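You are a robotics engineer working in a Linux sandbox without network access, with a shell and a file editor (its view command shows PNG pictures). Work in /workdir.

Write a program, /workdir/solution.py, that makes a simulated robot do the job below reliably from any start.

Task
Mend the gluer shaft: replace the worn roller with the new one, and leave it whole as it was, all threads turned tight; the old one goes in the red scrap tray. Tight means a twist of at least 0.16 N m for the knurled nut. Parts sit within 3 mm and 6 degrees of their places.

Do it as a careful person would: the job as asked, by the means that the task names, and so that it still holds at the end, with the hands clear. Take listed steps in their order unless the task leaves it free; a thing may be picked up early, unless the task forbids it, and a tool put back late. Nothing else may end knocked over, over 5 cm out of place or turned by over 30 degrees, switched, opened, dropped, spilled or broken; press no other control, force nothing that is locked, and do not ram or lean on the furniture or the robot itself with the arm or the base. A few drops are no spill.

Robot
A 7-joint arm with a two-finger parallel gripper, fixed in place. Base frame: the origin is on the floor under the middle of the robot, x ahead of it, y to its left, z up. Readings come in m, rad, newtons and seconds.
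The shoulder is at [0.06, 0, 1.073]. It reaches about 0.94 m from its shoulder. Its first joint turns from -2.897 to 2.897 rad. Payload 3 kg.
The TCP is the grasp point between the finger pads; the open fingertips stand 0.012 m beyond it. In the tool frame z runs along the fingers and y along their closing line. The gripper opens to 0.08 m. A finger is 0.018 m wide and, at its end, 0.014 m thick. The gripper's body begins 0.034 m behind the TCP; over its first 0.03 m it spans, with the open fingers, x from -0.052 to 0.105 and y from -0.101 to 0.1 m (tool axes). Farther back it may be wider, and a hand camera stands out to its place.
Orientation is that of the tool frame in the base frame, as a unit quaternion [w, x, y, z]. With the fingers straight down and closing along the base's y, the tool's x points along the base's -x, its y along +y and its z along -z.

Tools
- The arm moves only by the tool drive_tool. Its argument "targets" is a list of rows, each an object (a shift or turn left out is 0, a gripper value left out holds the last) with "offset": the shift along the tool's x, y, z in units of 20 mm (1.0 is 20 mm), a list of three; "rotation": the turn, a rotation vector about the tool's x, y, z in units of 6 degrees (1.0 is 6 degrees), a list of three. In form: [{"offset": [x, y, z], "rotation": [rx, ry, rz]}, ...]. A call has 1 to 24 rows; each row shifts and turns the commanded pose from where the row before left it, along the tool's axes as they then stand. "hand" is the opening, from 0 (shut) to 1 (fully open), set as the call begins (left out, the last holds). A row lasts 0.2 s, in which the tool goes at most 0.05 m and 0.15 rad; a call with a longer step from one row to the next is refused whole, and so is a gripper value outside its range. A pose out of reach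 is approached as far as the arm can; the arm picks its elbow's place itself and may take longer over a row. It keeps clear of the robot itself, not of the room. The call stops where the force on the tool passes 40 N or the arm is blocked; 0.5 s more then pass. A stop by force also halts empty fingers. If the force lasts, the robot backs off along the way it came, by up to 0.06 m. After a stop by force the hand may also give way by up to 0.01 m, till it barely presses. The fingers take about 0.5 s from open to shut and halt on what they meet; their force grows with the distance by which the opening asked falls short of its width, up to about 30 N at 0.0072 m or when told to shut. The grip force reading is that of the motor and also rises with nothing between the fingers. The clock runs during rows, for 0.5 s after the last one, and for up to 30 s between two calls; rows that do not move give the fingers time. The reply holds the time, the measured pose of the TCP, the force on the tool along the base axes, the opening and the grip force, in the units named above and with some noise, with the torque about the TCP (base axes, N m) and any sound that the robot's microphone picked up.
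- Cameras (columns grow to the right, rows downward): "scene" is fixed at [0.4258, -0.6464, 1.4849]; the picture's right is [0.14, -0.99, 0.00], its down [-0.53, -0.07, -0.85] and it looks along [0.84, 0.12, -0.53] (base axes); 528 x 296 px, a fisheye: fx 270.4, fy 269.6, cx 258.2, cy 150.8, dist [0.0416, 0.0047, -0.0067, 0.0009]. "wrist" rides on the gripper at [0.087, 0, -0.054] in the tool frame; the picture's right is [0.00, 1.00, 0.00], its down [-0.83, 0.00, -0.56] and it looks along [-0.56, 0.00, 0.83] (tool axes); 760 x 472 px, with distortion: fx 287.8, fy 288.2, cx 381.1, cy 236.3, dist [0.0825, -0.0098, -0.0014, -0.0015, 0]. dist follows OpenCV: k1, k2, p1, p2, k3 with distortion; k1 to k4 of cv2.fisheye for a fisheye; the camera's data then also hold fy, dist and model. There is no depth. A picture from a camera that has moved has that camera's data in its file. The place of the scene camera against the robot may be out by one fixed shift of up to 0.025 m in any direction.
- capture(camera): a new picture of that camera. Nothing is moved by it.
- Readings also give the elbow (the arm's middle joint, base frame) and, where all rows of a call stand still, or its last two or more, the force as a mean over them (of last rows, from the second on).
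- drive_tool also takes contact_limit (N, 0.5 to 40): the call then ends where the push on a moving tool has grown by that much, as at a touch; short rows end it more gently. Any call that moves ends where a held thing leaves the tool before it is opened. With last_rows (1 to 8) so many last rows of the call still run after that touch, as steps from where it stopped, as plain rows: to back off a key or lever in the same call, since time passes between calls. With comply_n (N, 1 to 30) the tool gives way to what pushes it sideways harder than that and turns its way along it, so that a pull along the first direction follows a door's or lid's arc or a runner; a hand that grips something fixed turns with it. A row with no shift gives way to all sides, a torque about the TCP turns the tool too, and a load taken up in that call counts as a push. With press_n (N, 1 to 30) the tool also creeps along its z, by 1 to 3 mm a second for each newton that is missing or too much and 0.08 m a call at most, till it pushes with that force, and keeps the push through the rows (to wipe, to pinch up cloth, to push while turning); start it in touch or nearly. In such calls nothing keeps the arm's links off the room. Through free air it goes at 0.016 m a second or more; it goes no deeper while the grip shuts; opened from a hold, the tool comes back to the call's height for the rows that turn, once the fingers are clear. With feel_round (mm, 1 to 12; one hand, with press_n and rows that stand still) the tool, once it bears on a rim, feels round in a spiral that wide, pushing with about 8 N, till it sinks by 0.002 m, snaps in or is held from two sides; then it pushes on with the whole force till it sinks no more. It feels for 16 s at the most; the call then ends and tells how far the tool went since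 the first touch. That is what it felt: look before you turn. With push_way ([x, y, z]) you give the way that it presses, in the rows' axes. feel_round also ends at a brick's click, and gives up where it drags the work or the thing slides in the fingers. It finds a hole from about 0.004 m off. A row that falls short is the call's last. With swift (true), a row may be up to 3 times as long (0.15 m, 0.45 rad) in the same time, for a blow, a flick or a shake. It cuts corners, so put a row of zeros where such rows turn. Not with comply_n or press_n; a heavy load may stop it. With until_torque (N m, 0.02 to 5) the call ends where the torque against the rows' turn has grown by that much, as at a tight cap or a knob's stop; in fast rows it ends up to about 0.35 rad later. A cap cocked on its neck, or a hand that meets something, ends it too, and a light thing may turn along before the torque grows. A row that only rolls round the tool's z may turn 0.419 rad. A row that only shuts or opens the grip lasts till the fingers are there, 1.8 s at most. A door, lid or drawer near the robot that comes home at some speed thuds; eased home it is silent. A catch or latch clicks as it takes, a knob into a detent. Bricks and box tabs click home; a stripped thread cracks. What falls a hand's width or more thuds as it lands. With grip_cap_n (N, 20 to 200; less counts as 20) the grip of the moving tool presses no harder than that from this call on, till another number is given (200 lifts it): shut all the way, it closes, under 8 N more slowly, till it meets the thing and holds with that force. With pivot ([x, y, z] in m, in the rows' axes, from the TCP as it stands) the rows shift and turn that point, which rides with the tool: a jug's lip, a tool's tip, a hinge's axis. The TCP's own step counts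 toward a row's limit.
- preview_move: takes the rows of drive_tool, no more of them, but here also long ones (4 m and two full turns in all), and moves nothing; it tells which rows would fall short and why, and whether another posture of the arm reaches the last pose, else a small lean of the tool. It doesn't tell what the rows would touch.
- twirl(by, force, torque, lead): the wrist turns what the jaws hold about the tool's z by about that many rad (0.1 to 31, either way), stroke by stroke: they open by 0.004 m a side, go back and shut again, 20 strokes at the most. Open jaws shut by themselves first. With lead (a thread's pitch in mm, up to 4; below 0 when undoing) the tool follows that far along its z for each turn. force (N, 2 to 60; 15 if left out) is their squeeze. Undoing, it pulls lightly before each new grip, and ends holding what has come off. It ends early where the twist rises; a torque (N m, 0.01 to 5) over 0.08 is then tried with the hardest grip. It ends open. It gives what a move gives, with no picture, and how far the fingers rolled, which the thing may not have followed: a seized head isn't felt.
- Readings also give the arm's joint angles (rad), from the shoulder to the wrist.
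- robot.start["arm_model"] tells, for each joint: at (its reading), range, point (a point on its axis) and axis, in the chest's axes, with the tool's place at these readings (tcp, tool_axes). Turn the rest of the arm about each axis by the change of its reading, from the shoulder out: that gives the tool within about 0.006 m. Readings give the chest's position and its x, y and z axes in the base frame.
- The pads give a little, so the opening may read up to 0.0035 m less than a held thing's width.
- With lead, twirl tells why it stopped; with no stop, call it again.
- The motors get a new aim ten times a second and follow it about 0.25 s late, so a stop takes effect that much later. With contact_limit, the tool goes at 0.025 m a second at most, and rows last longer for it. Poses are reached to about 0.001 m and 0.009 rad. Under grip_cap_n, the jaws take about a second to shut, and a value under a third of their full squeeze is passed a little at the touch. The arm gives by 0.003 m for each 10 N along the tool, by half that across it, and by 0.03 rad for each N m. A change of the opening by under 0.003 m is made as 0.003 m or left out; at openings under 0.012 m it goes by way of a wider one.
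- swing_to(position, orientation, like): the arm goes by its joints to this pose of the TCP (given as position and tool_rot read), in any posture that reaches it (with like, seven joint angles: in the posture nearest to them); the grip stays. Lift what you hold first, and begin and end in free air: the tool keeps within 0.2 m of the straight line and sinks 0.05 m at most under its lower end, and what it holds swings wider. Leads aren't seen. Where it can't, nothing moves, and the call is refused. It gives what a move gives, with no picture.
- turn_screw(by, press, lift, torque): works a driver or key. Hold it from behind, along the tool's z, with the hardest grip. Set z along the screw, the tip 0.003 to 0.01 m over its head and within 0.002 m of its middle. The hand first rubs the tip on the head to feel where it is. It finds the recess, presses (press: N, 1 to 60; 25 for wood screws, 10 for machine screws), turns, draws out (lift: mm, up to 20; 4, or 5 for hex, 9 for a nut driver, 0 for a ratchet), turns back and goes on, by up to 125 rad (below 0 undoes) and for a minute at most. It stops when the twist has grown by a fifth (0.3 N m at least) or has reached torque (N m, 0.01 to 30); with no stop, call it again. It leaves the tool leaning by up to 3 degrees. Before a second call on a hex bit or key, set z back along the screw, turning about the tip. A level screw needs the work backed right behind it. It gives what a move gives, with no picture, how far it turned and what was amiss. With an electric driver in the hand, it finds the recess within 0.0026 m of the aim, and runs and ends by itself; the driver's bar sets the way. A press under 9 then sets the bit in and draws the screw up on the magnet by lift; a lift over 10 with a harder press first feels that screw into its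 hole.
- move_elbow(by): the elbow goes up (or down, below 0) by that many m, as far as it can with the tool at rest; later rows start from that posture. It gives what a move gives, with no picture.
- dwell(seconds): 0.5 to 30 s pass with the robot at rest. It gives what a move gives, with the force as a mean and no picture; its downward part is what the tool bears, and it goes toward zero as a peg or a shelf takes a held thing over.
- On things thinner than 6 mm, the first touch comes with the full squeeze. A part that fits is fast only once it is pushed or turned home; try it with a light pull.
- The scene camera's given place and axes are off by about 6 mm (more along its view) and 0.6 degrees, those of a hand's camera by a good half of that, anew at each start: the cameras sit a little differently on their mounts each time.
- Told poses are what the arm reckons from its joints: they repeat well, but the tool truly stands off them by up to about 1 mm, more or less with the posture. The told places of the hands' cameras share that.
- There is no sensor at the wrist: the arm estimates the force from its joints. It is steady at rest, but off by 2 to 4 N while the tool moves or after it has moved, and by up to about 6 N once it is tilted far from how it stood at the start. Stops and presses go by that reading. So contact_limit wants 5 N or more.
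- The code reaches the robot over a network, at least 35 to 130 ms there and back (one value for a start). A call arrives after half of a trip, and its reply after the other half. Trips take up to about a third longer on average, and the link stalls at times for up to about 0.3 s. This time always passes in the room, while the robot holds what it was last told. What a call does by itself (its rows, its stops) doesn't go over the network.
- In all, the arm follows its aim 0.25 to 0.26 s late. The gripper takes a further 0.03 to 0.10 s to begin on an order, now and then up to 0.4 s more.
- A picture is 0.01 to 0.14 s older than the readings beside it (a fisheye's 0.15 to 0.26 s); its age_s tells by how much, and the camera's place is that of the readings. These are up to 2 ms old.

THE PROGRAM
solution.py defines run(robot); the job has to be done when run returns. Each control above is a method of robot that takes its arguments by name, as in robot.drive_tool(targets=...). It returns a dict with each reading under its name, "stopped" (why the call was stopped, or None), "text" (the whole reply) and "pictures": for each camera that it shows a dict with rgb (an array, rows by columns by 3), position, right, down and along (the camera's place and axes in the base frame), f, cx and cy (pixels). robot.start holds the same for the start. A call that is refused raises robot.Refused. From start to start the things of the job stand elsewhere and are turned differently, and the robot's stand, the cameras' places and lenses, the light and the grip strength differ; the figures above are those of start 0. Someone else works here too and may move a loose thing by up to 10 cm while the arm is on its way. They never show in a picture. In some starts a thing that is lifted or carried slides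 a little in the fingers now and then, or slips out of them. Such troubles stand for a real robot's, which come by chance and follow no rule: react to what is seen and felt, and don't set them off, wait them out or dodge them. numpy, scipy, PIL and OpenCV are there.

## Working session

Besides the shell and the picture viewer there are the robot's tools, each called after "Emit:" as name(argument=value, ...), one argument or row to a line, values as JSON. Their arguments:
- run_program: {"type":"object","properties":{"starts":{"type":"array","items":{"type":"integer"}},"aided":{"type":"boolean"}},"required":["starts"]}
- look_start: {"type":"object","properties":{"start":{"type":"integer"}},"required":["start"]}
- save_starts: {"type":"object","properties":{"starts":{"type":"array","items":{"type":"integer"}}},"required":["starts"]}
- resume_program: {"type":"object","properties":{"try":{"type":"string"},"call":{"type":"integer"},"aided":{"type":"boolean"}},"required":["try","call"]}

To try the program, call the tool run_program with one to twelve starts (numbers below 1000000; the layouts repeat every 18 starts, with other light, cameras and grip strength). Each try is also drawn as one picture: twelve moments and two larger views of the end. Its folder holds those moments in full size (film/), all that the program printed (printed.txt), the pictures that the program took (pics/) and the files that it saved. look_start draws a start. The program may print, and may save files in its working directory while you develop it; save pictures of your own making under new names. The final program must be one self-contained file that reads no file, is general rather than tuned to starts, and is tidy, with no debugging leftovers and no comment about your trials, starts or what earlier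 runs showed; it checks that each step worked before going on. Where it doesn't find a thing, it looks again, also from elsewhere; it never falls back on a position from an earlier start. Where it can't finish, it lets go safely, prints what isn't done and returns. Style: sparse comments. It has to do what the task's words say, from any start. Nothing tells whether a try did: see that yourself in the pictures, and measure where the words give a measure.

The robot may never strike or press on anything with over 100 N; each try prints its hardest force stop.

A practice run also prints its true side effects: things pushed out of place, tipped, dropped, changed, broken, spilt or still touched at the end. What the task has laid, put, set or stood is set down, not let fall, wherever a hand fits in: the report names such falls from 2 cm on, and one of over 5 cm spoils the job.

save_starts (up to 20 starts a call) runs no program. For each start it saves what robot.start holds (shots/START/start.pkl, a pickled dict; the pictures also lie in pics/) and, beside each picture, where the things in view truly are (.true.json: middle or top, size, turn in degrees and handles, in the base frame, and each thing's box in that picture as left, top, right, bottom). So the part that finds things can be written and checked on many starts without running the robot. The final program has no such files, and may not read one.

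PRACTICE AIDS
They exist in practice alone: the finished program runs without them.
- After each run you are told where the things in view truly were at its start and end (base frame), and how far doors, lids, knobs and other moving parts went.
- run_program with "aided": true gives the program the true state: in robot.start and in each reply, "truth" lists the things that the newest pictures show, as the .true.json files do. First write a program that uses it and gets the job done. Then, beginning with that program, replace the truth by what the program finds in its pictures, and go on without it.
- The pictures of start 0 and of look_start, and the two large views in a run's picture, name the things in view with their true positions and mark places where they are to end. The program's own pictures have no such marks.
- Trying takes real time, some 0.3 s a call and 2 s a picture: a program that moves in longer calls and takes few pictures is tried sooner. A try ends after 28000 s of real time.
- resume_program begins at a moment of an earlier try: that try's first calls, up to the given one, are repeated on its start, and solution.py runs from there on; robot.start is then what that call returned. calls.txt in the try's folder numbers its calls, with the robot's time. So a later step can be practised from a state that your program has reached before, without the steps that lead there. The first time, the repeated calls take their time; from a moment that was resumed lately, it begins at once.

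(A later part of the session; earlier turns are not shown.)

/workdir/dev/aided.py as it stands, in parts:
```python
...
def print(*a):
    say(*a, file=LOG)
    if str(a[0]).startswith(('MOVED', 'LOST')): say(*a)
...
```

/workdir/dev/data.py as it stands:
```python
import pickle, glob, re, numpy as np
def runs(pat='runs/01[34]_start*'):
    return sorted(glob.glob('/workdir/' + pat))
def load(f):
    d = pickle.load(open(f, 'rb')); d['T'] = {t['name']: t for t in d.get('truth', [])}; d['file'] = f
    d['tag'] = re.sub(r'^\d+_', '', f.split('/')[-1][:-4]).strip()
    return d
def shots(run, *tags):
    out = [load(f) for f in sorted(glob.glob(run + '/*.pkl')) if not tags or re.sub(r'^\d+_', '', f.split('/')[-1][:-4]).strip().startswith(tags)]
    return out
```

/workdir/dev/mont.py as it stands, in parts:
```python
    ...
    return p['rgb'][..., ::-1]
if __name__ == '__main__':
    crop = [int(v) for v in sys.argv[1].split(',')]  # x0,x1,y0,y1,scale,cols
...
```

View /tmp/a.png

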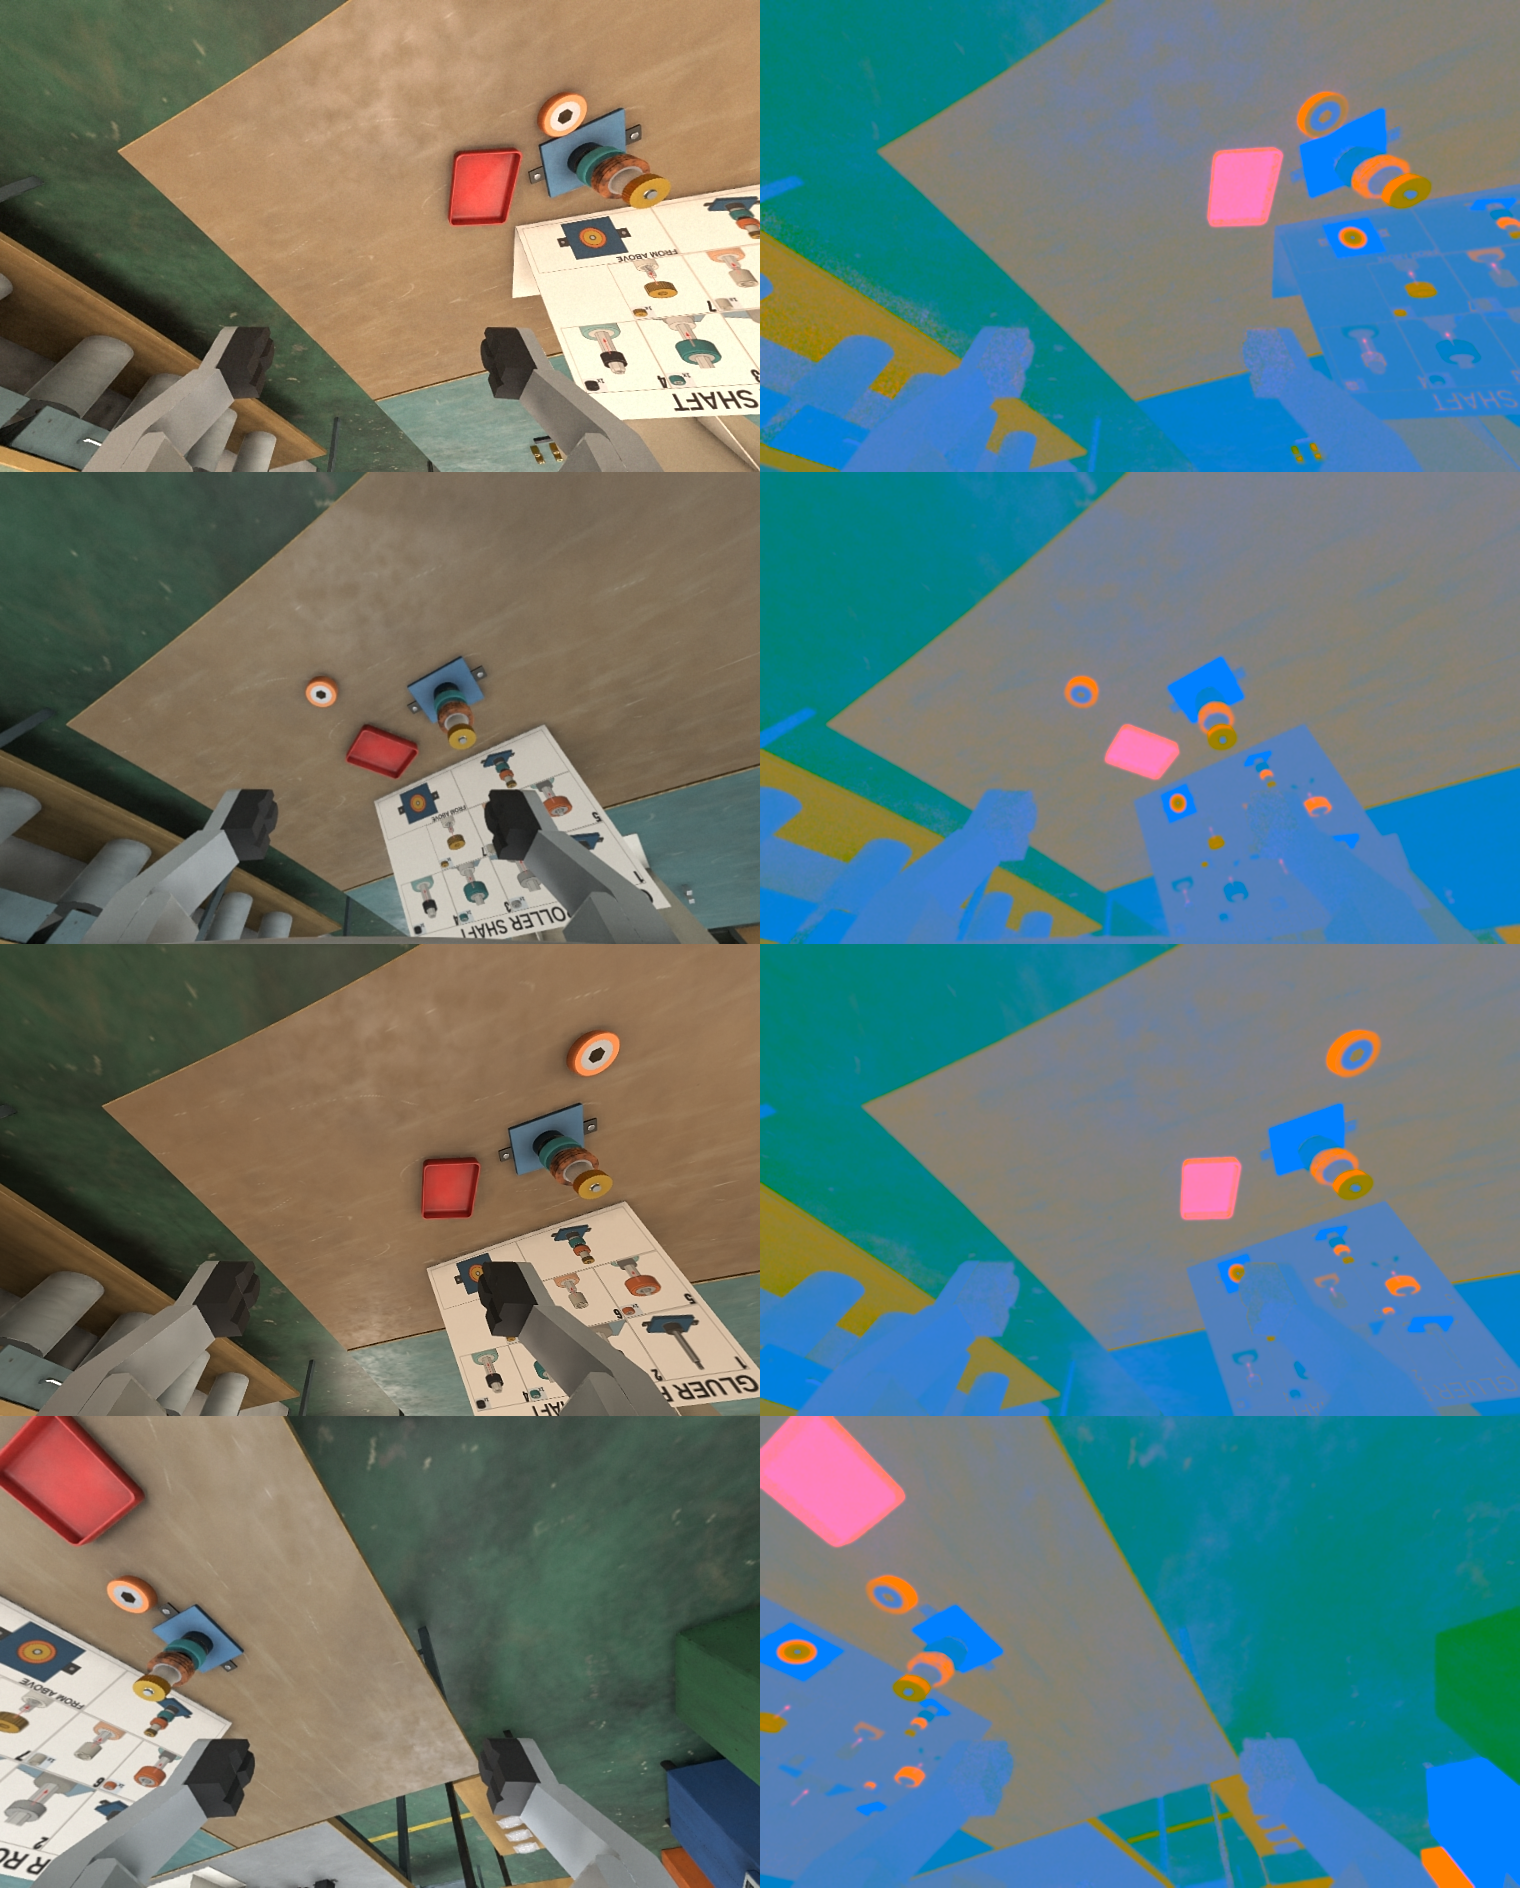

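```bash
cd /workdir && cat > dev/v2.py <<'E'
import sys; sys.path.insert(0,'/workdir/dev')
from data import *
import cv2
from scipy.spatial.transform import Rotation as Rot
def proj(p,P):
    d=(P-p['position']); x=d@p['right']/(d@p['along']); y=d@p['down']/(d@p['along'])
    k1,k2,p1,p2,k3=p['dist']; r2=x*x+y*y; g=1+k1*r2+k2*r2*r2
    return np.stack([p['cx']+p['f']*(x*g+2*p1*x*y+p2*(r2+2*x*x)),p['cy']+p['fy']*(y*g+p1*(r2+2*y*y)+2*p2*x*y)],-1)
def plan(p,c,half,n,yaw=0):
    g=np.linspace(-half,half,n); X,Y=np.meshgrid(g,-g); cs,sn=np.cos(yaw),np.sin(yaw)
    uv=proj(p,c+np.stack([cs*X-sn*Y,sn*X+cs*Y,0*X],-1)).astype(np.float32)
    return cv2.remap(p['rgb'][...,::-1].copy(),uv[...,0],uv[...,1],cv2.INTER_CUBIC)
run=runs()[6]; ims=[]
for tag,name,half in [('near_new','new roller',.04),('near_long','long spacer sleeve',.04),('near_knur','knurled nut',.04),('held_worn','worn roller',.04)]:
    d=shots(run,tag)[-1]; t=d['T'][name]; c=np.array(t['centre']); c[2]=t['foot_top_z'][1]
    ims.append(plan(d['pictures']['wrist'],c,half,400,np.radians(t['yaw'])))
row2=[]
for d in shots(run,'cal')[:4]:
    t=d['T']['belt roller']; c=np.array(t['centre']); c[2]=.75
    row2.append(plan(d['pictures']['wrist'],c,.1,400,np.radians(t['yaw'])))
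row3=[]
for r in runs()[0::3]:
    d=shots(r,'survey1')[0]; im=d['pictures']['wrist']['rgb'][...,::-1].copy(); t=d['T']['leaflet']; print(t, d['T']['belt roller']['centre'], d['T']['belt roller']['yaw'])
    R=Rot.from_euler('z',t['yaw'],degrees=True).as_matrix(); s=np.array(t['size'])/2
    for pts,col in [([[-1,-1,-1],[1,-1,-1]],(0,0,255)),([[-1,-1,-1],[-1,0,1]],(0,255,0)),([[1,-1,-1],[1,0,1]],(0,255,0)),([[-1,-1,-1],[-1,.4,1]],(255,0,0)),([[1,-1,-1],[1,.4,1]],(255,0,0))]:
        P=np.linspace(*np.array(pts,float),20)*s@R.T+t['centre']; cv2.polylines(im,[proj(d['pictures']['wrist'],P).astype(np.int32)],False,col,1)
    row3.append(cv2.resize(im[150:,100:660],(400,230)))
cv2.imwrite('/tmp/a.png',np.vstack([np.hstack(ims),np.hstack(row2),np.hstack(row3)]))
E
python3 dev/v2.py
```

```text
Traceback (most recent call last):
  File "/workdir/dev/v2.py", line 23, in <module>
    d=shots(r,'survey1')[0]; im=d['pictures']['wrist']['rgb'][...,::-1].copy(); t=d['T']['leaflet']; print(t, d['T']['belt roller']['centre'], d['T']['belt roller']['yaw'])
                                                                                  ~~~~~~^^^^^^^^^^^
KeyError: 'leaflet'
```

View /tmp/a.png

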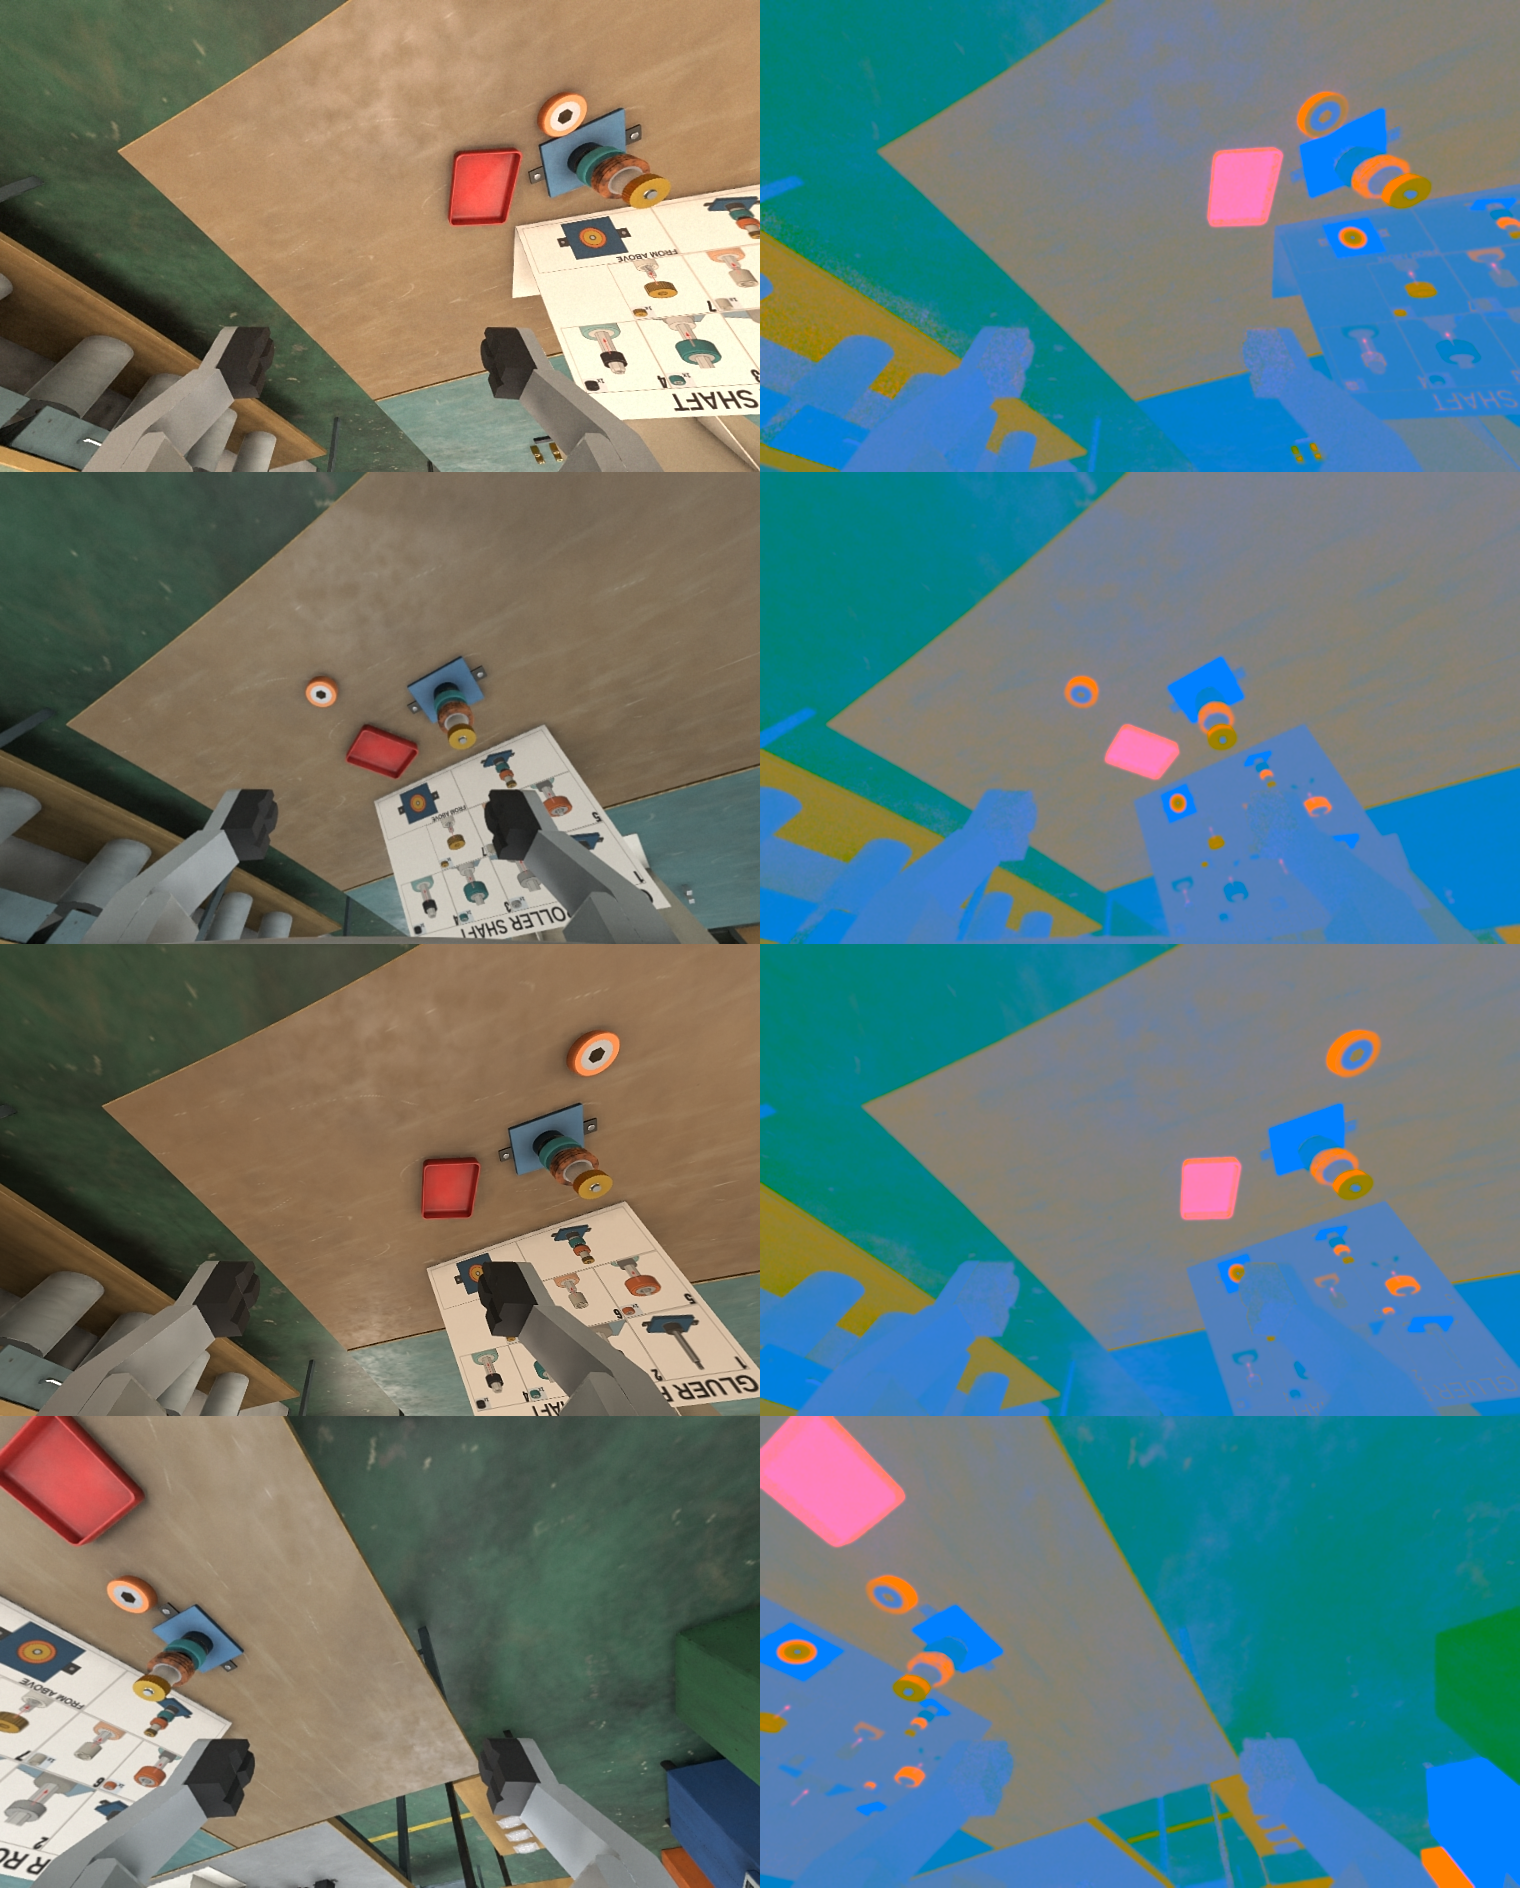

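```bash
cd /workdir && sed -i "s/t=d\['T'\]\['leaflet'\];/t=[e['T']['leaflet'] for e in shots(r,'survey','cal') if 'leaflet' in e['T']][0];/" dev/v2.py && python3 dev/v2.py
```

```text
{'name': 'leaflet', 'centre': [-0.06, 0.805, 0.873], 'size': [0.42, 0.193, 0.265], 'yaw': -15.0, 'tilt': 0, 'foot_top_z': [0.74, 1.005]} [0.0, 0.575, 0.793] 0.0
{'name': 'leaflet', 'centre': [0.38, 0.854, 0.873], 'size': [0.42, 0.193, 0.265], 'yaw': 2.0, 'tilt': 0, 'foot_top_z': [0.74, 1.005]} [0.3, 0.575, 0.793] 0.0
{'name': 'leaflet', 'centre': [0.616, 0.811, 0.873], 'size': [0.42, 0.193, 0.265], 'yaw': -44.0, 'tilt': 0, 'foot_top_z': [0.74, 1.005]} [0.406, 0.548, 0.793] -45.0
{'name': 'leaflet', 'centre': [0.851, 0.531, 0.873], 'size': [0.42, 0.193, 0.265], 'yaw': -85.0, 'tilt': 0, 'foot_top_z': [0.74, 1.005]} [0.675, 0.4, 0.793] -90.0
```

View /tmp/a.png

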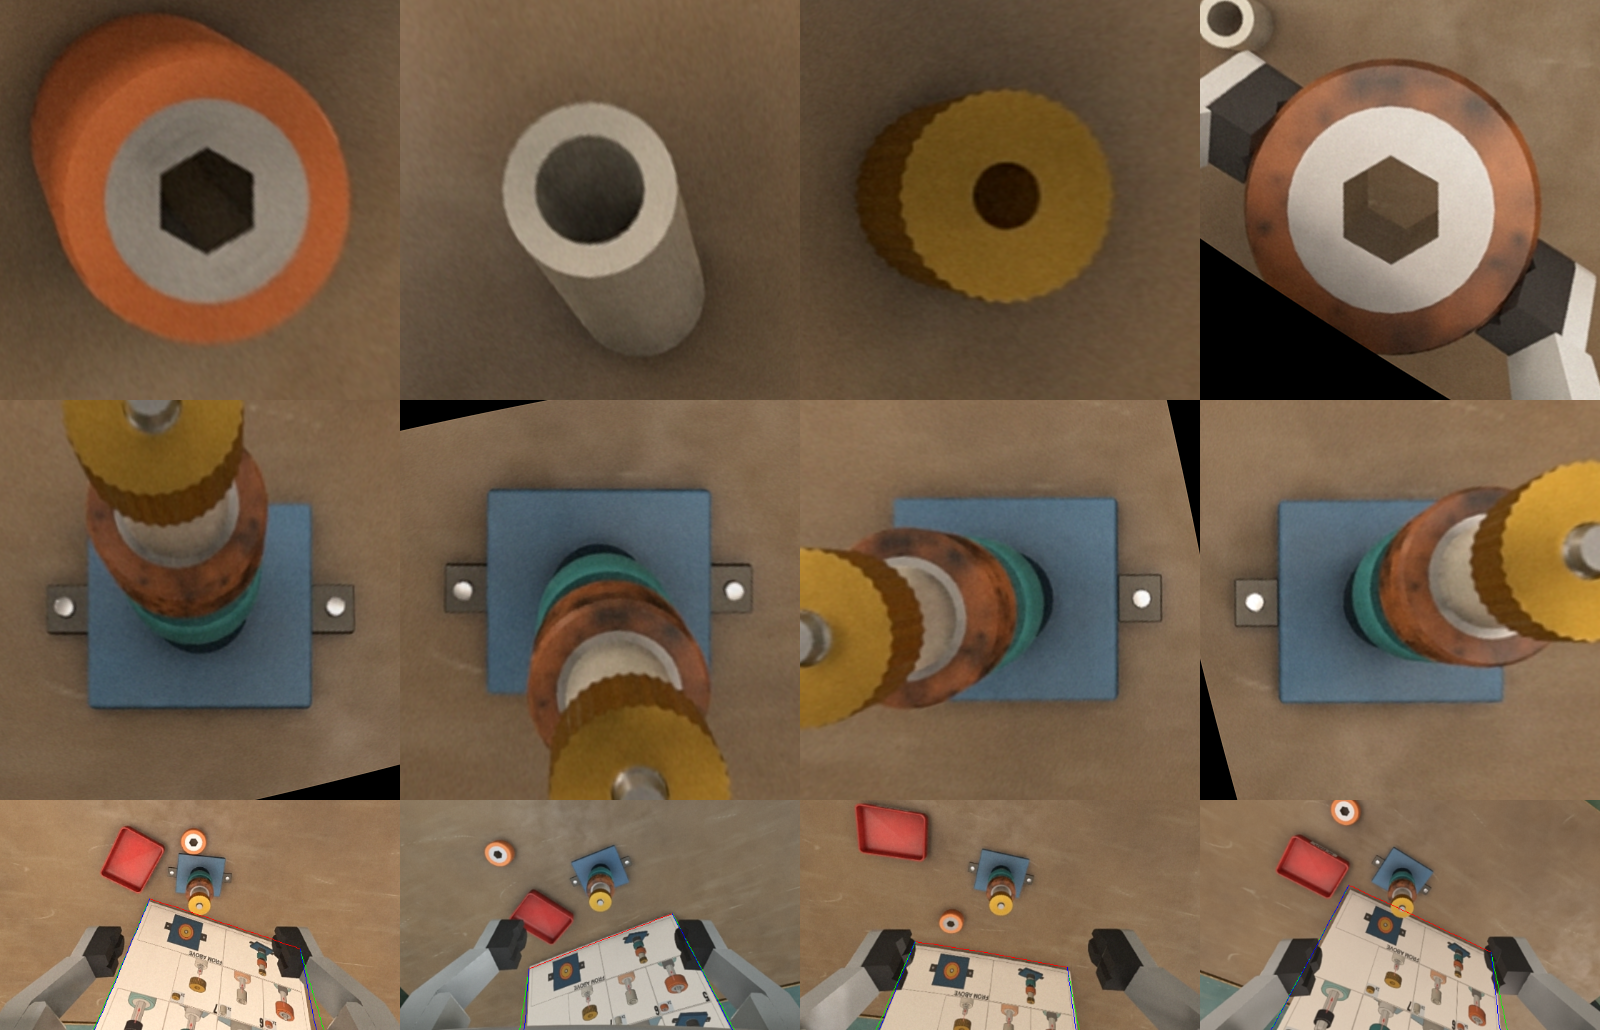

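```bash
mkdir -p /workdir/src && cd /workdir && cat > src/a_head.py <<'E'
"""Replace the worn roller on the gluer shaft, using the wrist camera and touch."""
from collections import namedtuple
from itertools import product

import cv2
import numpy as np
from scipy.optimize import least_squares
from scipy.spatial.transform import Rotation

TURN = 2 * np.pi
UP = np.array([0.0, 0.0, 1.0])

# Colours are (log red/green, log blue/green), measured against the bench's wood.
WOOD, PALE, RED, BLUE = (0.0, 0.0), (-0.14, 0.17), (0.63, 0.15), (-0.55, 0.55)

# face: radius of the flat, bright top; seat: height of the part's foot over the bench when on the shaft;
# rise: how far over its middle it is gripped.
Part = namedtuple('Part', 'name radius height bore face hexed colour seat rise')
NUT = Part('knurled nut', 0.020, 0.014, 0.0063, 0.0200, False, (0.08, -0.69), 0.127, 0.006)
SLEEVE = Part('spacer sleeve', 0.016, 0.026, 0.0103, 0.0160, False, PALE, 0.100, 0.004)
WORN = Part('worn roller', 0.028, 0.022, 0.0090, 0.0200, True, (0.20, -0.06), 0.078, 0.005)
NEW = Part('new roller', 0.028, 0.022, 0.0090, 0.0200, True, (0.33, -0.26), 0.078, 0.010)
PARTS = NUT, SLEEVE, WORN, NEW
PLATE, TRAY = (0.055, 0.050, 0.010), (0.065, 0.050, 0.025)  # half length, half width, height
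SHAFT_TIP, PITCH = 0.145, 0.00175


def heading(angle):
    return np.stack([np.cos(angle), np.sin(angle), np.zeros_like(angle)], -1)


def wrap(angle, period=TURN):
    return (angle + period / 2) % period - period / 2


def at_height(point, z):
    return np.array([point[0], point[1], z])


def apart(a, b):
    return np.linalg.norm((a - b)[..., :2], axis=-1)


def turned(vector):
    return Rotation.from_rotvec(vector).as_matrix()


def circle(centre, radius, count=36):
    return centre + radius * heading(np.arange(count) * TURN / count)


def hand_boxes(opening):
    """Low and high corners of the boxes that make up the hand, in tool axes; the fingers come first."""
    w = opening / 2
    boxes = []
    for x, y, z0, z1 in (0.009, 0.015, -0.012, 0.012), (0.011, 0.022, -0.02, -0.012), (0.011, 0.028, -0.034, -0.02):
        boxes += [[(-x, w, z0), (x, w + y, z1)], [(-x, -w - y, z0), (x, -w, z1)]]
    boxes += [[(-0.022, -0.102, -0.1), (0.022, 0.102, -0.034)], [(-0.052, -0.022, -0.094), (0, 0.022, -0.056)],
              [(0, -0.022, -0.1), (0.107, 0.022, -0.038)], [(-0.046, -0.09, -0.16), (0.046, 0.09, -0.1)],
              [(-0.07, -0.07, -0.29), (0.07, 0.07, -0.16)]]
    return np.array(boxes)


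def corners(box):
    return np.array(list(product(*box.T)))


E
cat > src/b_vision.py <<'E'
# ---------------------------------------------------------------- seeing

class View:
    """A wrist picture. Its tones are brightness and the two colour values, all against the wood."""

    def __init__(self, picture, wood=None, mount=np.zeros(6)):
        self.lens = picture
        self.remount(mount)
        rgb = picture['rgb'].astype(np.float32)
        log = np.log(cv2.GaussianBlur(rgb, (0, 0), 0.7) + 4)
        self.wood = self.commonest_brown(log) if wood is None else wood
        log -= self.wood
        self.rgb = cv2.GaussianBlur(rgb, (0, 0), 0.6) / np.exp(self.wood)
        self.tones = np.dstack([log[..., 1], log[..., 0] - log[..., 1], log[..., 2] - log[..., 1]])
        self.open = np.ones(rgb.shape[:2], np.float32)

    @staticmethod
    def commonest_brown(log):
        log = log[::4, ::4].reshape(-1, 3)
        colour = log[:, ::2] - log[:, 1:2]
        middle = np.array([0.2, -0.27])
        for reach in 0.2, 0.12, 0.07, 0.07:
            distance = np.linalg.norm(colour - middle, axis=1)
            near = distance <= max(reach, distance.min())
            middle = np.median(colour[near], 0)
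        return (np.median(log[near, 1]) + np.array([middle[0], 0, middle[1]])).astype(np.float32)

    def remount(self, mount):
        axes = np.array([self.lens['right'], self.lens['down'], self.lens['along']]).T
        self.eye = self.lens['position'] + axes @ mount[:3]
        self.axes = axes @ turned(mount[3:])

    def project(self, points):
        local = (points - self.eye) @ self.axes
        depth = np.maximum(local[..., 2], 1e-3)
        x, y = np.clip(local[..., 0] / depth, -2, 2), np.clip(local[..., 1] / depth, -2, 2)
        k1, k2, p1, p2 = self.lens['dist'][:4]
        r2 = x * x + y * y
        gain = 1 + k1 * r2 + k2 * r2 * r2
        u = x * gain + 2 * p1 * x * y + p2 * (r2 + 2 * x * x)
        v = y * gain + 2 * p2 * x * y + p1 * (r2 + 2 * y * y)
        return np.stack([self.lens['cx'] + self.lens['f'] * u, self.lens['cy'] + self.lens['fy'] * v], -1)

    def on_level(self, pixel, z):
        matrix = np.array([[self.lens['f'], 0, self.lens['cx']], [0, self.lens['fy'], self.lens['cy']], [0, 0, 1]])
        ray = self.axes @ np.append(cv2.undistortPoints(np.float64([[pixel]]), matrix, self.lens['dist']), 1)
        return self.eye + ray * (z - self.eye[2]) / min(ray[2], -0.05)

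    def hull(self, points):
        return cv2.convexHull(self.project(points).round().astype(np.int32))

    def hide(self, points):
        outline = self.hull(points)
        cv2.fillConvexPoly(self.open, outline, 0)
        cv2.polylines(self.open, [outline], True, 0, 12)

    @staticmethod
    def read(image, pixels):
        grid = pixels.astype(np.float32).reshape(len(pixels), -1, 2)
        return cv2.remap(image, grid, None, cv2.INTER_LINEAR).reshape(pixels.shape[:-1] + image.shape[2:])

    def sample(self, points):
        pixels = self.project(points)
        return self.read(self.tones, pixels), self.read(self.open, pixels) > 0.99

    def edges(self, points, outward, contrast, reach):
        """Near each point, the strongest drop of a mix of red, green and blue in the outward direction."""
        pixels = self.project(points)
        along = self.project(points + 1e-4 * np.cross(outward, UP)) - pixels
        normal = along[:, ::-1] * [1, -1] / np.maximum(np.linalg.norm(along, axis=1, keepdims=True), 1e-9)
        normal *= np.sign(((self.project(points + 1e-4 * outward) - pixels) * normal).sum(1, keepdims=True))
        steps = np.arange(-reach - 1.5, reach + 1.6, 0.5)
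        lines = pixels[:, None] + steps[:, None] * normal[:, None]
        profile = self.read(self.rgb, lines) @ np.array(contrast, float)
        drop = profile[:, :-4] - profile[:, 4:]
        best = np.argmax(drop[:, 1:-1] * np.exp(-0.3 * (steps[3:-3] / reach) ** 2), 1) + 1
        a, b, c = (drop[np.arange(len(best)), best + k] for k in (-1, 0, 1))
        shift = steps[best + 2] + 0.25 * (a - c) / np.minimum(a - 2 * b + c, -1e-6)
        found = (b > 0.04) & (b >= a) & (b >= c) & (self.read(self.open, lines)[np.arange(len(best)), best + 2] > 0.99)
        return found, (pixels + shift[:, None] * normal)[found], normal[found]


def like(tones, colour, spread):
    return np.exp(-((tones[..., 1] - colour[0]) ** 2 + (tones[..., 2] - colour[1]) ** 2) / (2 * spread ** 2))


def fit(model, start, doubt, reaches):
    """Move a model's outlines onto the edges in the pictures. Gives its values and the share of points that fit."""
    start, doubt = np.array(start, float), np.array(doubt, float)
    x = np.zeros(len(start))
    for reach in reaches:
        seen = [view.edges(points, outward, contrast, reach) for view, points, outward, contrast in model(start + x * doubt)]

        def misfit(x):
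            return np.concatenate([((view.project(points[found]) - pixels) * normal).sum(1)
                                   for (view, points, _, _), (found, pixels, normal) in zip(model(start + x * doubt), seen)])

        scale = max(0.4, reach / 5)

        def cost(x):
            miss = misfit(x)
            return np.concatenate([np.sign(miss) * scale * np.sqrt(np.log1p((miss / scale) ** 2)), 0.5 * x])

        x = least_squares(cost, x, diff_step=None, ftol=1e-4, xtol=1e-4, max_nfev=25).x
    return start + x * doubt, np.sum(np.abs(misfit(x)) < 1.2) / sum(len(found) for found, _, _ in seen)


def box_outline(view, centre, yaw, size, contrast):
    points, outward = [], []
    for side in range(4):
        out, along = heading(yaw + side * TURN / 4), heading(yaw + (side + 1) * TURN / 4)
        z = 0 if (view.eye - centre) @ out > size[side % 2] else size[2]
        points.append(centre + size[side % 2] * out + z * UP + np.linspace(-0.8, 0.8, 16)[:, None] * size[1 - side % 2] * along)
        outward.append(np.tile(out, (16, 1)))
    return view, np.vstack(points), np.vstack(outward), contrast


def face_outlines(view, part, top, yaw=0.0, axes=np.eye(3)):
    """The rim of the part's top face, and of its bore."""
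    angle = (np.arange(48) + 0.5) * TURN / 48
    contrast = (0.5, 0.5, -1) if part is NUT else (0, 0, 1)
    rim = heading(angle) @ axes.T
    normal = np.round(angle / (TURN / 6)) * TURN / 6 if part.hexed else angle
    bore = (heading(angle + yaw) / np.cos(angle - normal)[:, None]) @ axes.T
    return [(view, top + part.face * rim, rim, contrast),
            (view, top + part.bore * bore, -heading(normal + yaw) @ axes.T, (0.4, 0.4, 0.2))]


def fit_face(view, part, top, doubt_z=1e-5, doubt_tilt=1e-5):
    """Exact middle of a top face, the turn of its hexagon, its tilt, and how well it fits."""
    angle = np.arange(72) * TURN / 72
    x = np.concatenate([top, [0, 0, 0]])
    for reaches in (5, 3), (3, 2):
        ring = x[:3] + 1.08 * part.bore * heading(angle) @ turned([x[4], x[5], 0]).T
        x[3] = np.angle(view.sample(ring)[0][:, 0] @ np.exp(6j * angle)) / 6 if part.hexed else 0
        x, share = fit(lambda x: face_outlines(view, part, x[:3], x[3], turned([x[4], x[5], 0])),
                       x, [0.004, 0.004, doubt_z, 0.2, doubt_tilt, doubt_tilt], reaches)
    return x[:3], x[3], np.array([x[4], x[5], 0]), share


def band(image, inner, outer, pixel):
    """Mean of an image over a ring round each of its points."""
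    span = np.arange(-int(outer / pixel), int(outer / pixel) + 1) * pixel
    radius = np.hypot(span, span[:, None])
    ring = ((radius >= inner) & (radius <= outer)).astype(np.float32)
    return cv2.filter2D(image.astype(np.float32), -1, ring / ring.sum(), borderType=cv2.BORDER_CONSTANT)


def level_grid(centre, half, pixel):
    span = np.arange(-half, half + pixel / 2, pixel)
    return centre + np.stack(np.broadcast_arrays(span, span[:, None], 0), -1)


def find_face(view, part, centre, half, pixel=0.00125):
    """Best match for the part's top face on the level of centre: its middle and a score up to 1."""
    grid = level_grid(centre, half + 0.03, pixel)
    tones, clear = view.sample(grid)
    inner, outer = part.bore * (1.16 if part.hexed else 1) + 0.001, part.face - 0.001
    face = like(tones, NUT.colour, 0.2) if part is NUT else like(tones, PALE, 0.13)
    bright = band(tones[..., 0], inner, outer, pixel)
    rough = np.sqrt(np.maximum(band(tones[..., 0] ** 2, inner, outer, pixel) - bright ** 2, 0))
    step = bright - band(tones[..., 0], 0, part.bore - 0.0015, pixel)
    score = band(face * clear, inner, outer, pixel) * np.clip(step / (0.25 + 2 * rough), 0, 1)
    if part.hexed:
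        other = NEW if part is WORN else WORN
        ours, theirs = (like(tones, p.colour, 0.13) for p in (part, other))
        score *= np.clip(1.6 * band(ours * (ours > theirs) * clear, part.face + 0.0015, part.radius - 0.001, pixel), 0, 1)
    else:
        beyond = band(face * (tones[..., 0] > bright - 0.25), part.face + 0.0012, part.face + 0.004, pixel)
        score *= np.clip(1.6 - 1.6 * beyond, 0, 1)
    score = cv2.GaussianBlur(score * (apart(grid, centre) <= half * 1.42), (0, 0), 1)
    best = np.unravel_index(np.argmax(score), score.shape)
    return grid[best], score[best]


def blobs(mask, least):
    count, labels, stats, middles = cv2.connectedComponentsWithStats(mask.astype(np.uint8))
    order = sorted(range(1, count), key=lambda k: -stats[k, cv2.CC_STAT_AREA])
    return [(middles[k], labels == k) for k in order[:8] if stats[k, cv2.CC_STAT_AREA] >= least]


def find_stand(view):
    """Foot of the shaft: under a yellow nut, a blue plate of the right size with wood all round it."""
    best = 0.0, None
    for pixel, _ in blobs(like(view.tones, NUT.colour, 0.2) * view.open > 0.6, 40):
        for drop in np.arange(0.08, 0.7, 0.004):
            nut = view.on_level(pixel, view.eye[2] - drop)
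            foot = nut - (NUT.seat + 0.011) * UP
            rings = [circle(nut, 0.014), circle(nut, 0.029), circle(foot + 0.01 * UP, 0.044), circle(foot, 0.095)]
            tones, clear = view.sample(np.array(rings))
            yellow = like(tones, NUT.colour, 0.25).mean(1)
            score = yellow[0] * (1 - yellow[1]) * (like(tones[2], BLUE, 0.25) * clear[2]).mean()
            score *= (like(tones[3], WOOD, 0.1) * clear[3]).mean()
            best = max(best, (score, foot), key=lambda pair: pair[0])
    return best


def plate_yaw(views, foot):
    """The plate's long axis, from its two ears and its four corners."""
    angle = np.arange(120) * TURN / 120
    ears = square = 0
    for view in views:
        tones, clear = view.sample(np.array([circle(foot + 0.01 * UP, r, 120) for r in (0.06, 0.066)]))
        square += (like(tones, BLUE, 0.25) * clear).sum(0) @ np.exp(4j * angle)
        tones, clear = view.sample(np.array([circle(foot + 0.005 * UP, r, 120) for r in (0.06, 0.074)]))
        ears += (like(tones, PALE, 0.12) * (tones[..., 0] < 0) * clear).sum(0) @ np.exp(2j * angle)
    yaw = np.angle(-square) / 4
    return yaw if (ears * np.exp(-2j * yaw)).real > 0 else yaw + TURN / 4


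def calibrate(views, foot, yaw, doubt_z):
    """Fit the shaft's foot, the plate's turn and the camera's error on its mount to views from several sides."""
    def model(x):
        outlines = []
        for view in views:
            view.remount(x[4:])
            outlines.append(box_outline(view, x[:3], x[3], PLATE, (-1, 0, 1)))
            outlines.append(face_outlines(view, NUT, x[:3] + (NUT.seat + NUT.height) * UP)[0])
        return outlines

    doubt = [0.01, 0.01, doubt_z, 0.1] + [0.003] * 3 + [0.006] * 3
    x, share = fit(model, np.concatenate([foot, [yaw], np.zeros(6)]), doubt, (14, 9, 5, 3, 2))
    model(x)
    return x[:3], x[3], x[4:], share


def find_tray(view, bench):
    for pixel, blob in blobs((like(view.tones, RED, 0.22) > 0.5) & (view.tones[..., 1] > 0.42) & (view.open > 0), 300):
        grid = level_grid(view.on_level(pixel, bench + 0.015), 0.12, 0.002)
        inside = view.read(blob.astype(np.float32), view.project(grid)) > 0.5
        if inside.sum() < 1000:
            continue
        box = cv2.boxPoints(cv2.minAreaRect(np.float32(grid[inside][:, :2])))
        long = max(box[1] - box[0], box[2] - box[1], key=np.linalg.norm)
        x, share = fit(lambda x: [box_outline(view, at_height(x, bench), x[2], TRAY, (1, -1, 0))],
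                       [*box.mean(0), np.arctan2(long[1], long[0])], [0.02, 0.02, 0.3], (12, 6, 4))
        if share > 0.4:
            return at_height(x, bench), x[2], share
    return None


def find_card(views, foot):
    """The two ends of the instruction card's lower edge, and the way it faces away from the shaft."""
    best = 25, None
    along, depth = np.arange(-0.55, 0.55, 0.005), np.arange(0.05, 0.5, 0.005)
    for angle in np.arange(0, TURN, 0.03):
        grid = foot + depth[:, None, None] * heading(angle) + along[:, None] * heading(angle + TURN / 4)
        edge = 0
        for view in views:
            tones, clear = view.sample(grid)
            wood, paper = (like(tones, WOOD, 0.1) > 0.5) & clear, (like(tones, PALE, 0.08) > 0.5) & clear
            edge = edge + (wood[:-3] & paper[3:] & (tones[3:, :, 0] > tones[:-3, :, 0] + 0.25))
        row = np.argmax(edge.sum(1))
        if edge[row].sum() > best[0]:
            run = along[np.convolve(edge[row] > 0, np.ones(7), 'same') > 4]
            if len(run):
                best = edge[row].sum(), (foot + depth[row + 1] * heading(angle), angle, run.min(), run.max())
    return best[1]


E
cat > dev/vis.py <<'E'
import sys, time; sys.path.insert(0,'/workdir/dev')
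from data import *
exec(open('/workdir/src/a_head.py').read()); exec(open('/workdir/src/b_vision.py').read())
np.set_printoptions(precision=2,suppress=True,linewidth=200)
TN={NUT:'knurled nut',SLEEVE:'long spacer sleeve',WORN:'worn roller',NEW:'new roller'}
def mk(d,wood=None,mount=np.zeros(6),fingers=True):
    v=View(d['pictures']['wrist'],wood,mount); l=d['last']; q=l['tool_rot']; R=Rotation.from_quat([*q[1:],q[0]]).as_matrix()
    if fingers:
        B=hand_boxes(l['grip_width'])
        for b in list(B[:6]): v.hide(l['position']+corners(b)@R.T)
    v.R=R; v.tcp=np.array(l['position']); return v
E
cat > dev/t1.py <<'E'
exec(open('/workdir/dev/vis.py').read())
out={}
for run in runs():
    S=shots(run,'survey','cal'); T={}
    for d in S: T.update(d['T'])
    true=at_height(T['belt roller']['centre'],.74); t0=time.time()
    v0=mk(S[0]); v1=mk(S[1],v0.wood)
    r=[find_stand(v) for v in (v0,v1)]
    print(run[-11:],'stand',[(round(s,2),((f-true)*1000).round(1)) for s,f in r], round(time.time()-t0,1))
    V=[mk(d,v0.wood) for d in S[2:]]; foot=r[1][1]
    yaw=plate_yaw(V[:4],foot); t0=time.time()
    f,y,m,sh=calibrate(V[:4],foot,yaw,.01); print('    yaw0',np.degrees(wrap(yaw-np.radians(T['belt roller']['yaw']),np.pi)).round(1),'cal4',(f-true)*1000,np.degrees(wrap(y-np.radians(T['belt roller']['yaw']),np.pi)).round(2),m*1000,round(sh,2),round(time.time()-t0,1))
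    f,y,m,sh=calibrate(V[:4],at_height(f,.74),y,.0002); print('             cal4z',(f-true)*1000,np.degrees(wrap(y-np.radians(T['belt roller']['yaw']),np.pi)).round(2),m*1000,round(sh,2))
    f,y,m,sh=calibrate(V,at_height(f,.74),y,.0002); print('             cal6z',(f-true)*1000,np.degrees(wrap(y-np.radians(T['belt roller']['yaw']),np.pi)).round(2),m*1000,round(sh,2))
    out[run]=(v0.wood,m,f,y)
pickle.dump(out,open('/workdir/dev/cal.pkl','wb'))
E
python3 dev/t1.py
```

```text
/013_start4 stand [(np.float32(0.43), array([ -4.1,  21. , -18.7])), (np.float32(0.32), array([1.8, 1.4, 3.4]))] 0.2
    yaw0 -0.0 cal4 [ 0.29 -0.62 -7.86] -0.19 [ 1.27 -6.97 -5.69  6.46 -0.54 -1.83] 0.57 0.5
             cal4z [ 0.29 -0.62 -0.04] -0.19 [  1.24  -2.2  -11.85   8.03  -0.47  -1.76] 0.56
             cal6z [ 0.21 -0.57 -0.04] 0.03 [  1.74  -1.07 -10.4   14.15  -2.    -3.72] 0.51
/013_start7 stand [(np.float32(0.0), array([ 241.8,  162.2, -146.6])), (np.float32(0.3), array([-1.9, -5.5, 19.4]))] 0.1
    yaw0 -0.4 cal4 [ 0.19 -0.04  1.85] -0.11 [  1.09  -5.3   -4.85 -11.09   1.29  -0.23] 0.61 0.4
             cal4z [ 0.15  0.1  -0.02] -0.07 [ 0.9   7.84 -0.11 43.1   2.13  0.39] 0.48
             cal6z [ 0.31 -0.02  0.  ] -0.28 [ 1.13 -5.64 -2.47 -6.74  1.3  -0.27] 0.49
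/013_start9 stand [(np.float32(0.32), array([-16.3,   4.2,   8.8])), (np.float32(0.31), array([  8.1,   5.9, -20.3]))] 0.2
    yaw0 0.0 cal4 [  0.17  -0.49 -12.88] 0.2 [-1.14  4.32  4.26 42.05 -1.   -0.08] 0.47 0.5
             cal4z [ 0.19 -0.5  -0.03] 0.17 [-1.9   1.12 -7.36  6.04  1.41  2.32] 0.59
             cal6z [ 0.19 -0.49 -0.03] 0.22 [-1.91  0.41 -7.86  2.77  1.64  1.61] 0.51
014_start19 stand [(np.float32(0.5), array([ -2. , -14.8,   9.4])), (np.float32(0.44), array([-3. , -7.1,  2.9]))] 0.1
    yaw0 -0.1 cal4 [-0.   -0.22 -7.77] -0.15 [ 0.29 -4.16 -3.67 -5.33 -2.65 -1.69] 0.63 0.4
             cal4z [ 0.06 -0.28 -0.04] -0.2 [ 0.43  1.11 -9.3  -0.89 -2.94 -1.82] 0.61
             cal6z [ 0.   -0.27 -0.03] -0.12 [ 0.34  0.25 -9.81 -4.87 -2.46 -1.96] 0.54
014_start21 stand [(np.float32(0.46), array([-1.7, -1.4,  1.7])), (np.float32(0.44), array([-2.8,  0.5,  7.4]))] 0.1
    yaw0 0.0 cal4 [ 1.04 -0.31 -1.93] 0.16 [-0.76 -2.57 -2.87 -0.28 -1.12 -0.36] 0.54 0.3
             cal4z [ 1.04 -0.29 -0.01] 0.12 [-0.79 -1.04 -4.34  1.49 -1.01 -0.12] 0.52
             cal6z [ 0.64 -0.54 -0.01] 0.23 [-0.46 -0.62 -3.43  5.81 -1.2  -2.  ] 0.46
014_start24 stand [(np.float32(0.48), array([-12.7, -12.3,   9.6])), (np.float32(0.43), array([-7.1, -3.4,  3.2]))] 0.1
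    yaw0 -2.0 cal4 [-0.31  1.17 -3.43] -0.2 [-3.33  0.32 -1.87  0.21 -0.72  1.59] 0.62 0.3
             cal4z [-0.33  1.17 -0.02] -0.14 [-3.4   2.24 -4.61  0.23 -0.37  1.42] 0.61
             cal6z [-0.31  1.15 -0.02] -0.15 [-3.49  2.38 -4.41  1.19  0.21  1.88] 0.53
014_start28 stand [(np.float32(0.5), array([-10.6, -24. ,  25.5])), (np.float32(0.43), array([-7.2, -8.8, 19.8]))] 0.1
    yaw0 -2.3 cal4 [-0.1   0.44  5.74] 0.28 [-0.71  4.82  1.06  5.13  1.7   1.13] 0.56 0.5
             cal4z [0.01 0.54 0.02] 0.17 [-0.91  1.64  6.12  5.2   2.32  1.19] 0.51
             cal6z [0.02 0.64 0.03] 0.24 [-0.7   2.23  7.14  9.03  1.39  1.27] 0.43
014_start29 stand [(np.float32(0.53), array([ -3. , -24.7,  17.5])), (np.float32(0.45), array([ -2.8, -10.8,  11.4]))] 0.1
    yaw0 1.1 cal4 [ 0.66  0.49 -2.82] -0.16 [ 4.42 -0.77 -3.14 -7.06  0.99 -1.16] 0.61 0.5
             cal4z [ 0.64  0.5  -0.02] -0.12 [ 4.38  0.67 -5.5  -7.78  1.02 -1.01] 0.61
             cal6z [ 0.45  0.62 -0.01] -0.22 [ 4.56  0.57 -4.6  -7.87  0.86 -2.05] 0.52
014_start31 stand [(np.float32(0.46), array([-22.6,  -5. ,  21.4])), (np.float32(0.43), array([-10.1,  -1.4,  18.9]))] 0.1
    yaw0 0.6 cal4 [0.32 0.08 4.35] 0.21 [ 1.81  0.48 -0.92 -2.6   1.14  1.04] 0.6 0.5
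             cal4z [0.3  0.08 0.01] 0.18 [ 1.86 -0.4   3.82  5.06  1.09  0.92] 0.57
             cal6z [0.16 0.09 0.02] 0.05 [ 1.72 -0.01  4.56  7.88  2.02  1.19] 0.53
014_start32 stand [(np.float32(0.06), array([ 237.6,  178.9, -222.7])), (np.float32(0.42), array([0.4, 3.3, 6.9]))] 0.1
    yaw0 0.6 cal4 [0.27 0.18 2.18] 0.57 [-1.66 -3.07 -2.42  5.29  4.97  3.76] 0.6 0.3
             cal4z [ 0.31  0.25 -0.02] 0.51 [-0.84  7.23  0.27 45.91  1.81  1.42] 0.45
             cal6z [0.22 0.12 0.01] 0.58 [-1.47 -3.77 -0.11  8.08  4.67  3.73] 0.51
014_start34 stand [(np.float32(0.37), array([ 2.6, -7.9,  5.7])), (np.float32(0.4), array([  8.3,   7.2, -18. ]))] 0.1
    yaw0 -0.2 cal4 [ 0.08  0.45 -7.23] -0.06 [ 4.42  8.16  6.19 38.89  4.97  1.58] 0.44 0.4
             cal4z [ 0.12  0.36 -0.  ] -0.07 [ 4.76 -0.13 -2.3  -7.07  4.43  0.39] 0.6
             cal6z [ 0.04  0.37 -0.  ] 0.03 [ 4.51  0.78 -1.07 -2.01  5.36  1.25] 0.54
```

```bash
cd /workdir && cat > dev/t2.py <<'E'
exec(open('/workdir/dev/vis.py').read())
def draw(v,outl,crop,s=3):
    im=cv2.resize(v.lens['rgb'][...,::-1].copy(),None,fx=s,fy=s,interpolation=cv2.INTER_CUBIC)
    for _,P,N,c in outl:
        for u in v.project(P): cv2.circle(im,tuple(((u+.5)*s-.5).round().astype(int)),1,(0,255,0),-1)
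        f,px,n=v.edges(P,N,c,5)
        for u in px: cv2.circle(im,tuple(((u+.5)*s-.5).round().astype(int)),1,(0,0,255),-1)
    return im[crop[2]*s:crop[3]*s,crop[0]*s:crop[1]*s]
if __name__=='__main__':
    cal=pickle.load(open('/workdir/dev/cal.pkl','rb')); run=runs()[3]; wood,m,f,y=cal[run]; ims=[]
    S=shots(run,'cal')
    for d in [S[0],S[2],S[4]]:
        v=mk(d,wood,m); ims.append(draw(v,[box_outline(v,f,y,PLATE,(-1,0,1)),face_outlines(v,NUT,f+.141*UP)[0]],(280,490,50,440)))
    cv2.imwrite('/tmp/a.png',np.hstack(ims))
E
python3 dev/t2.py
```

```text
(no output)
```

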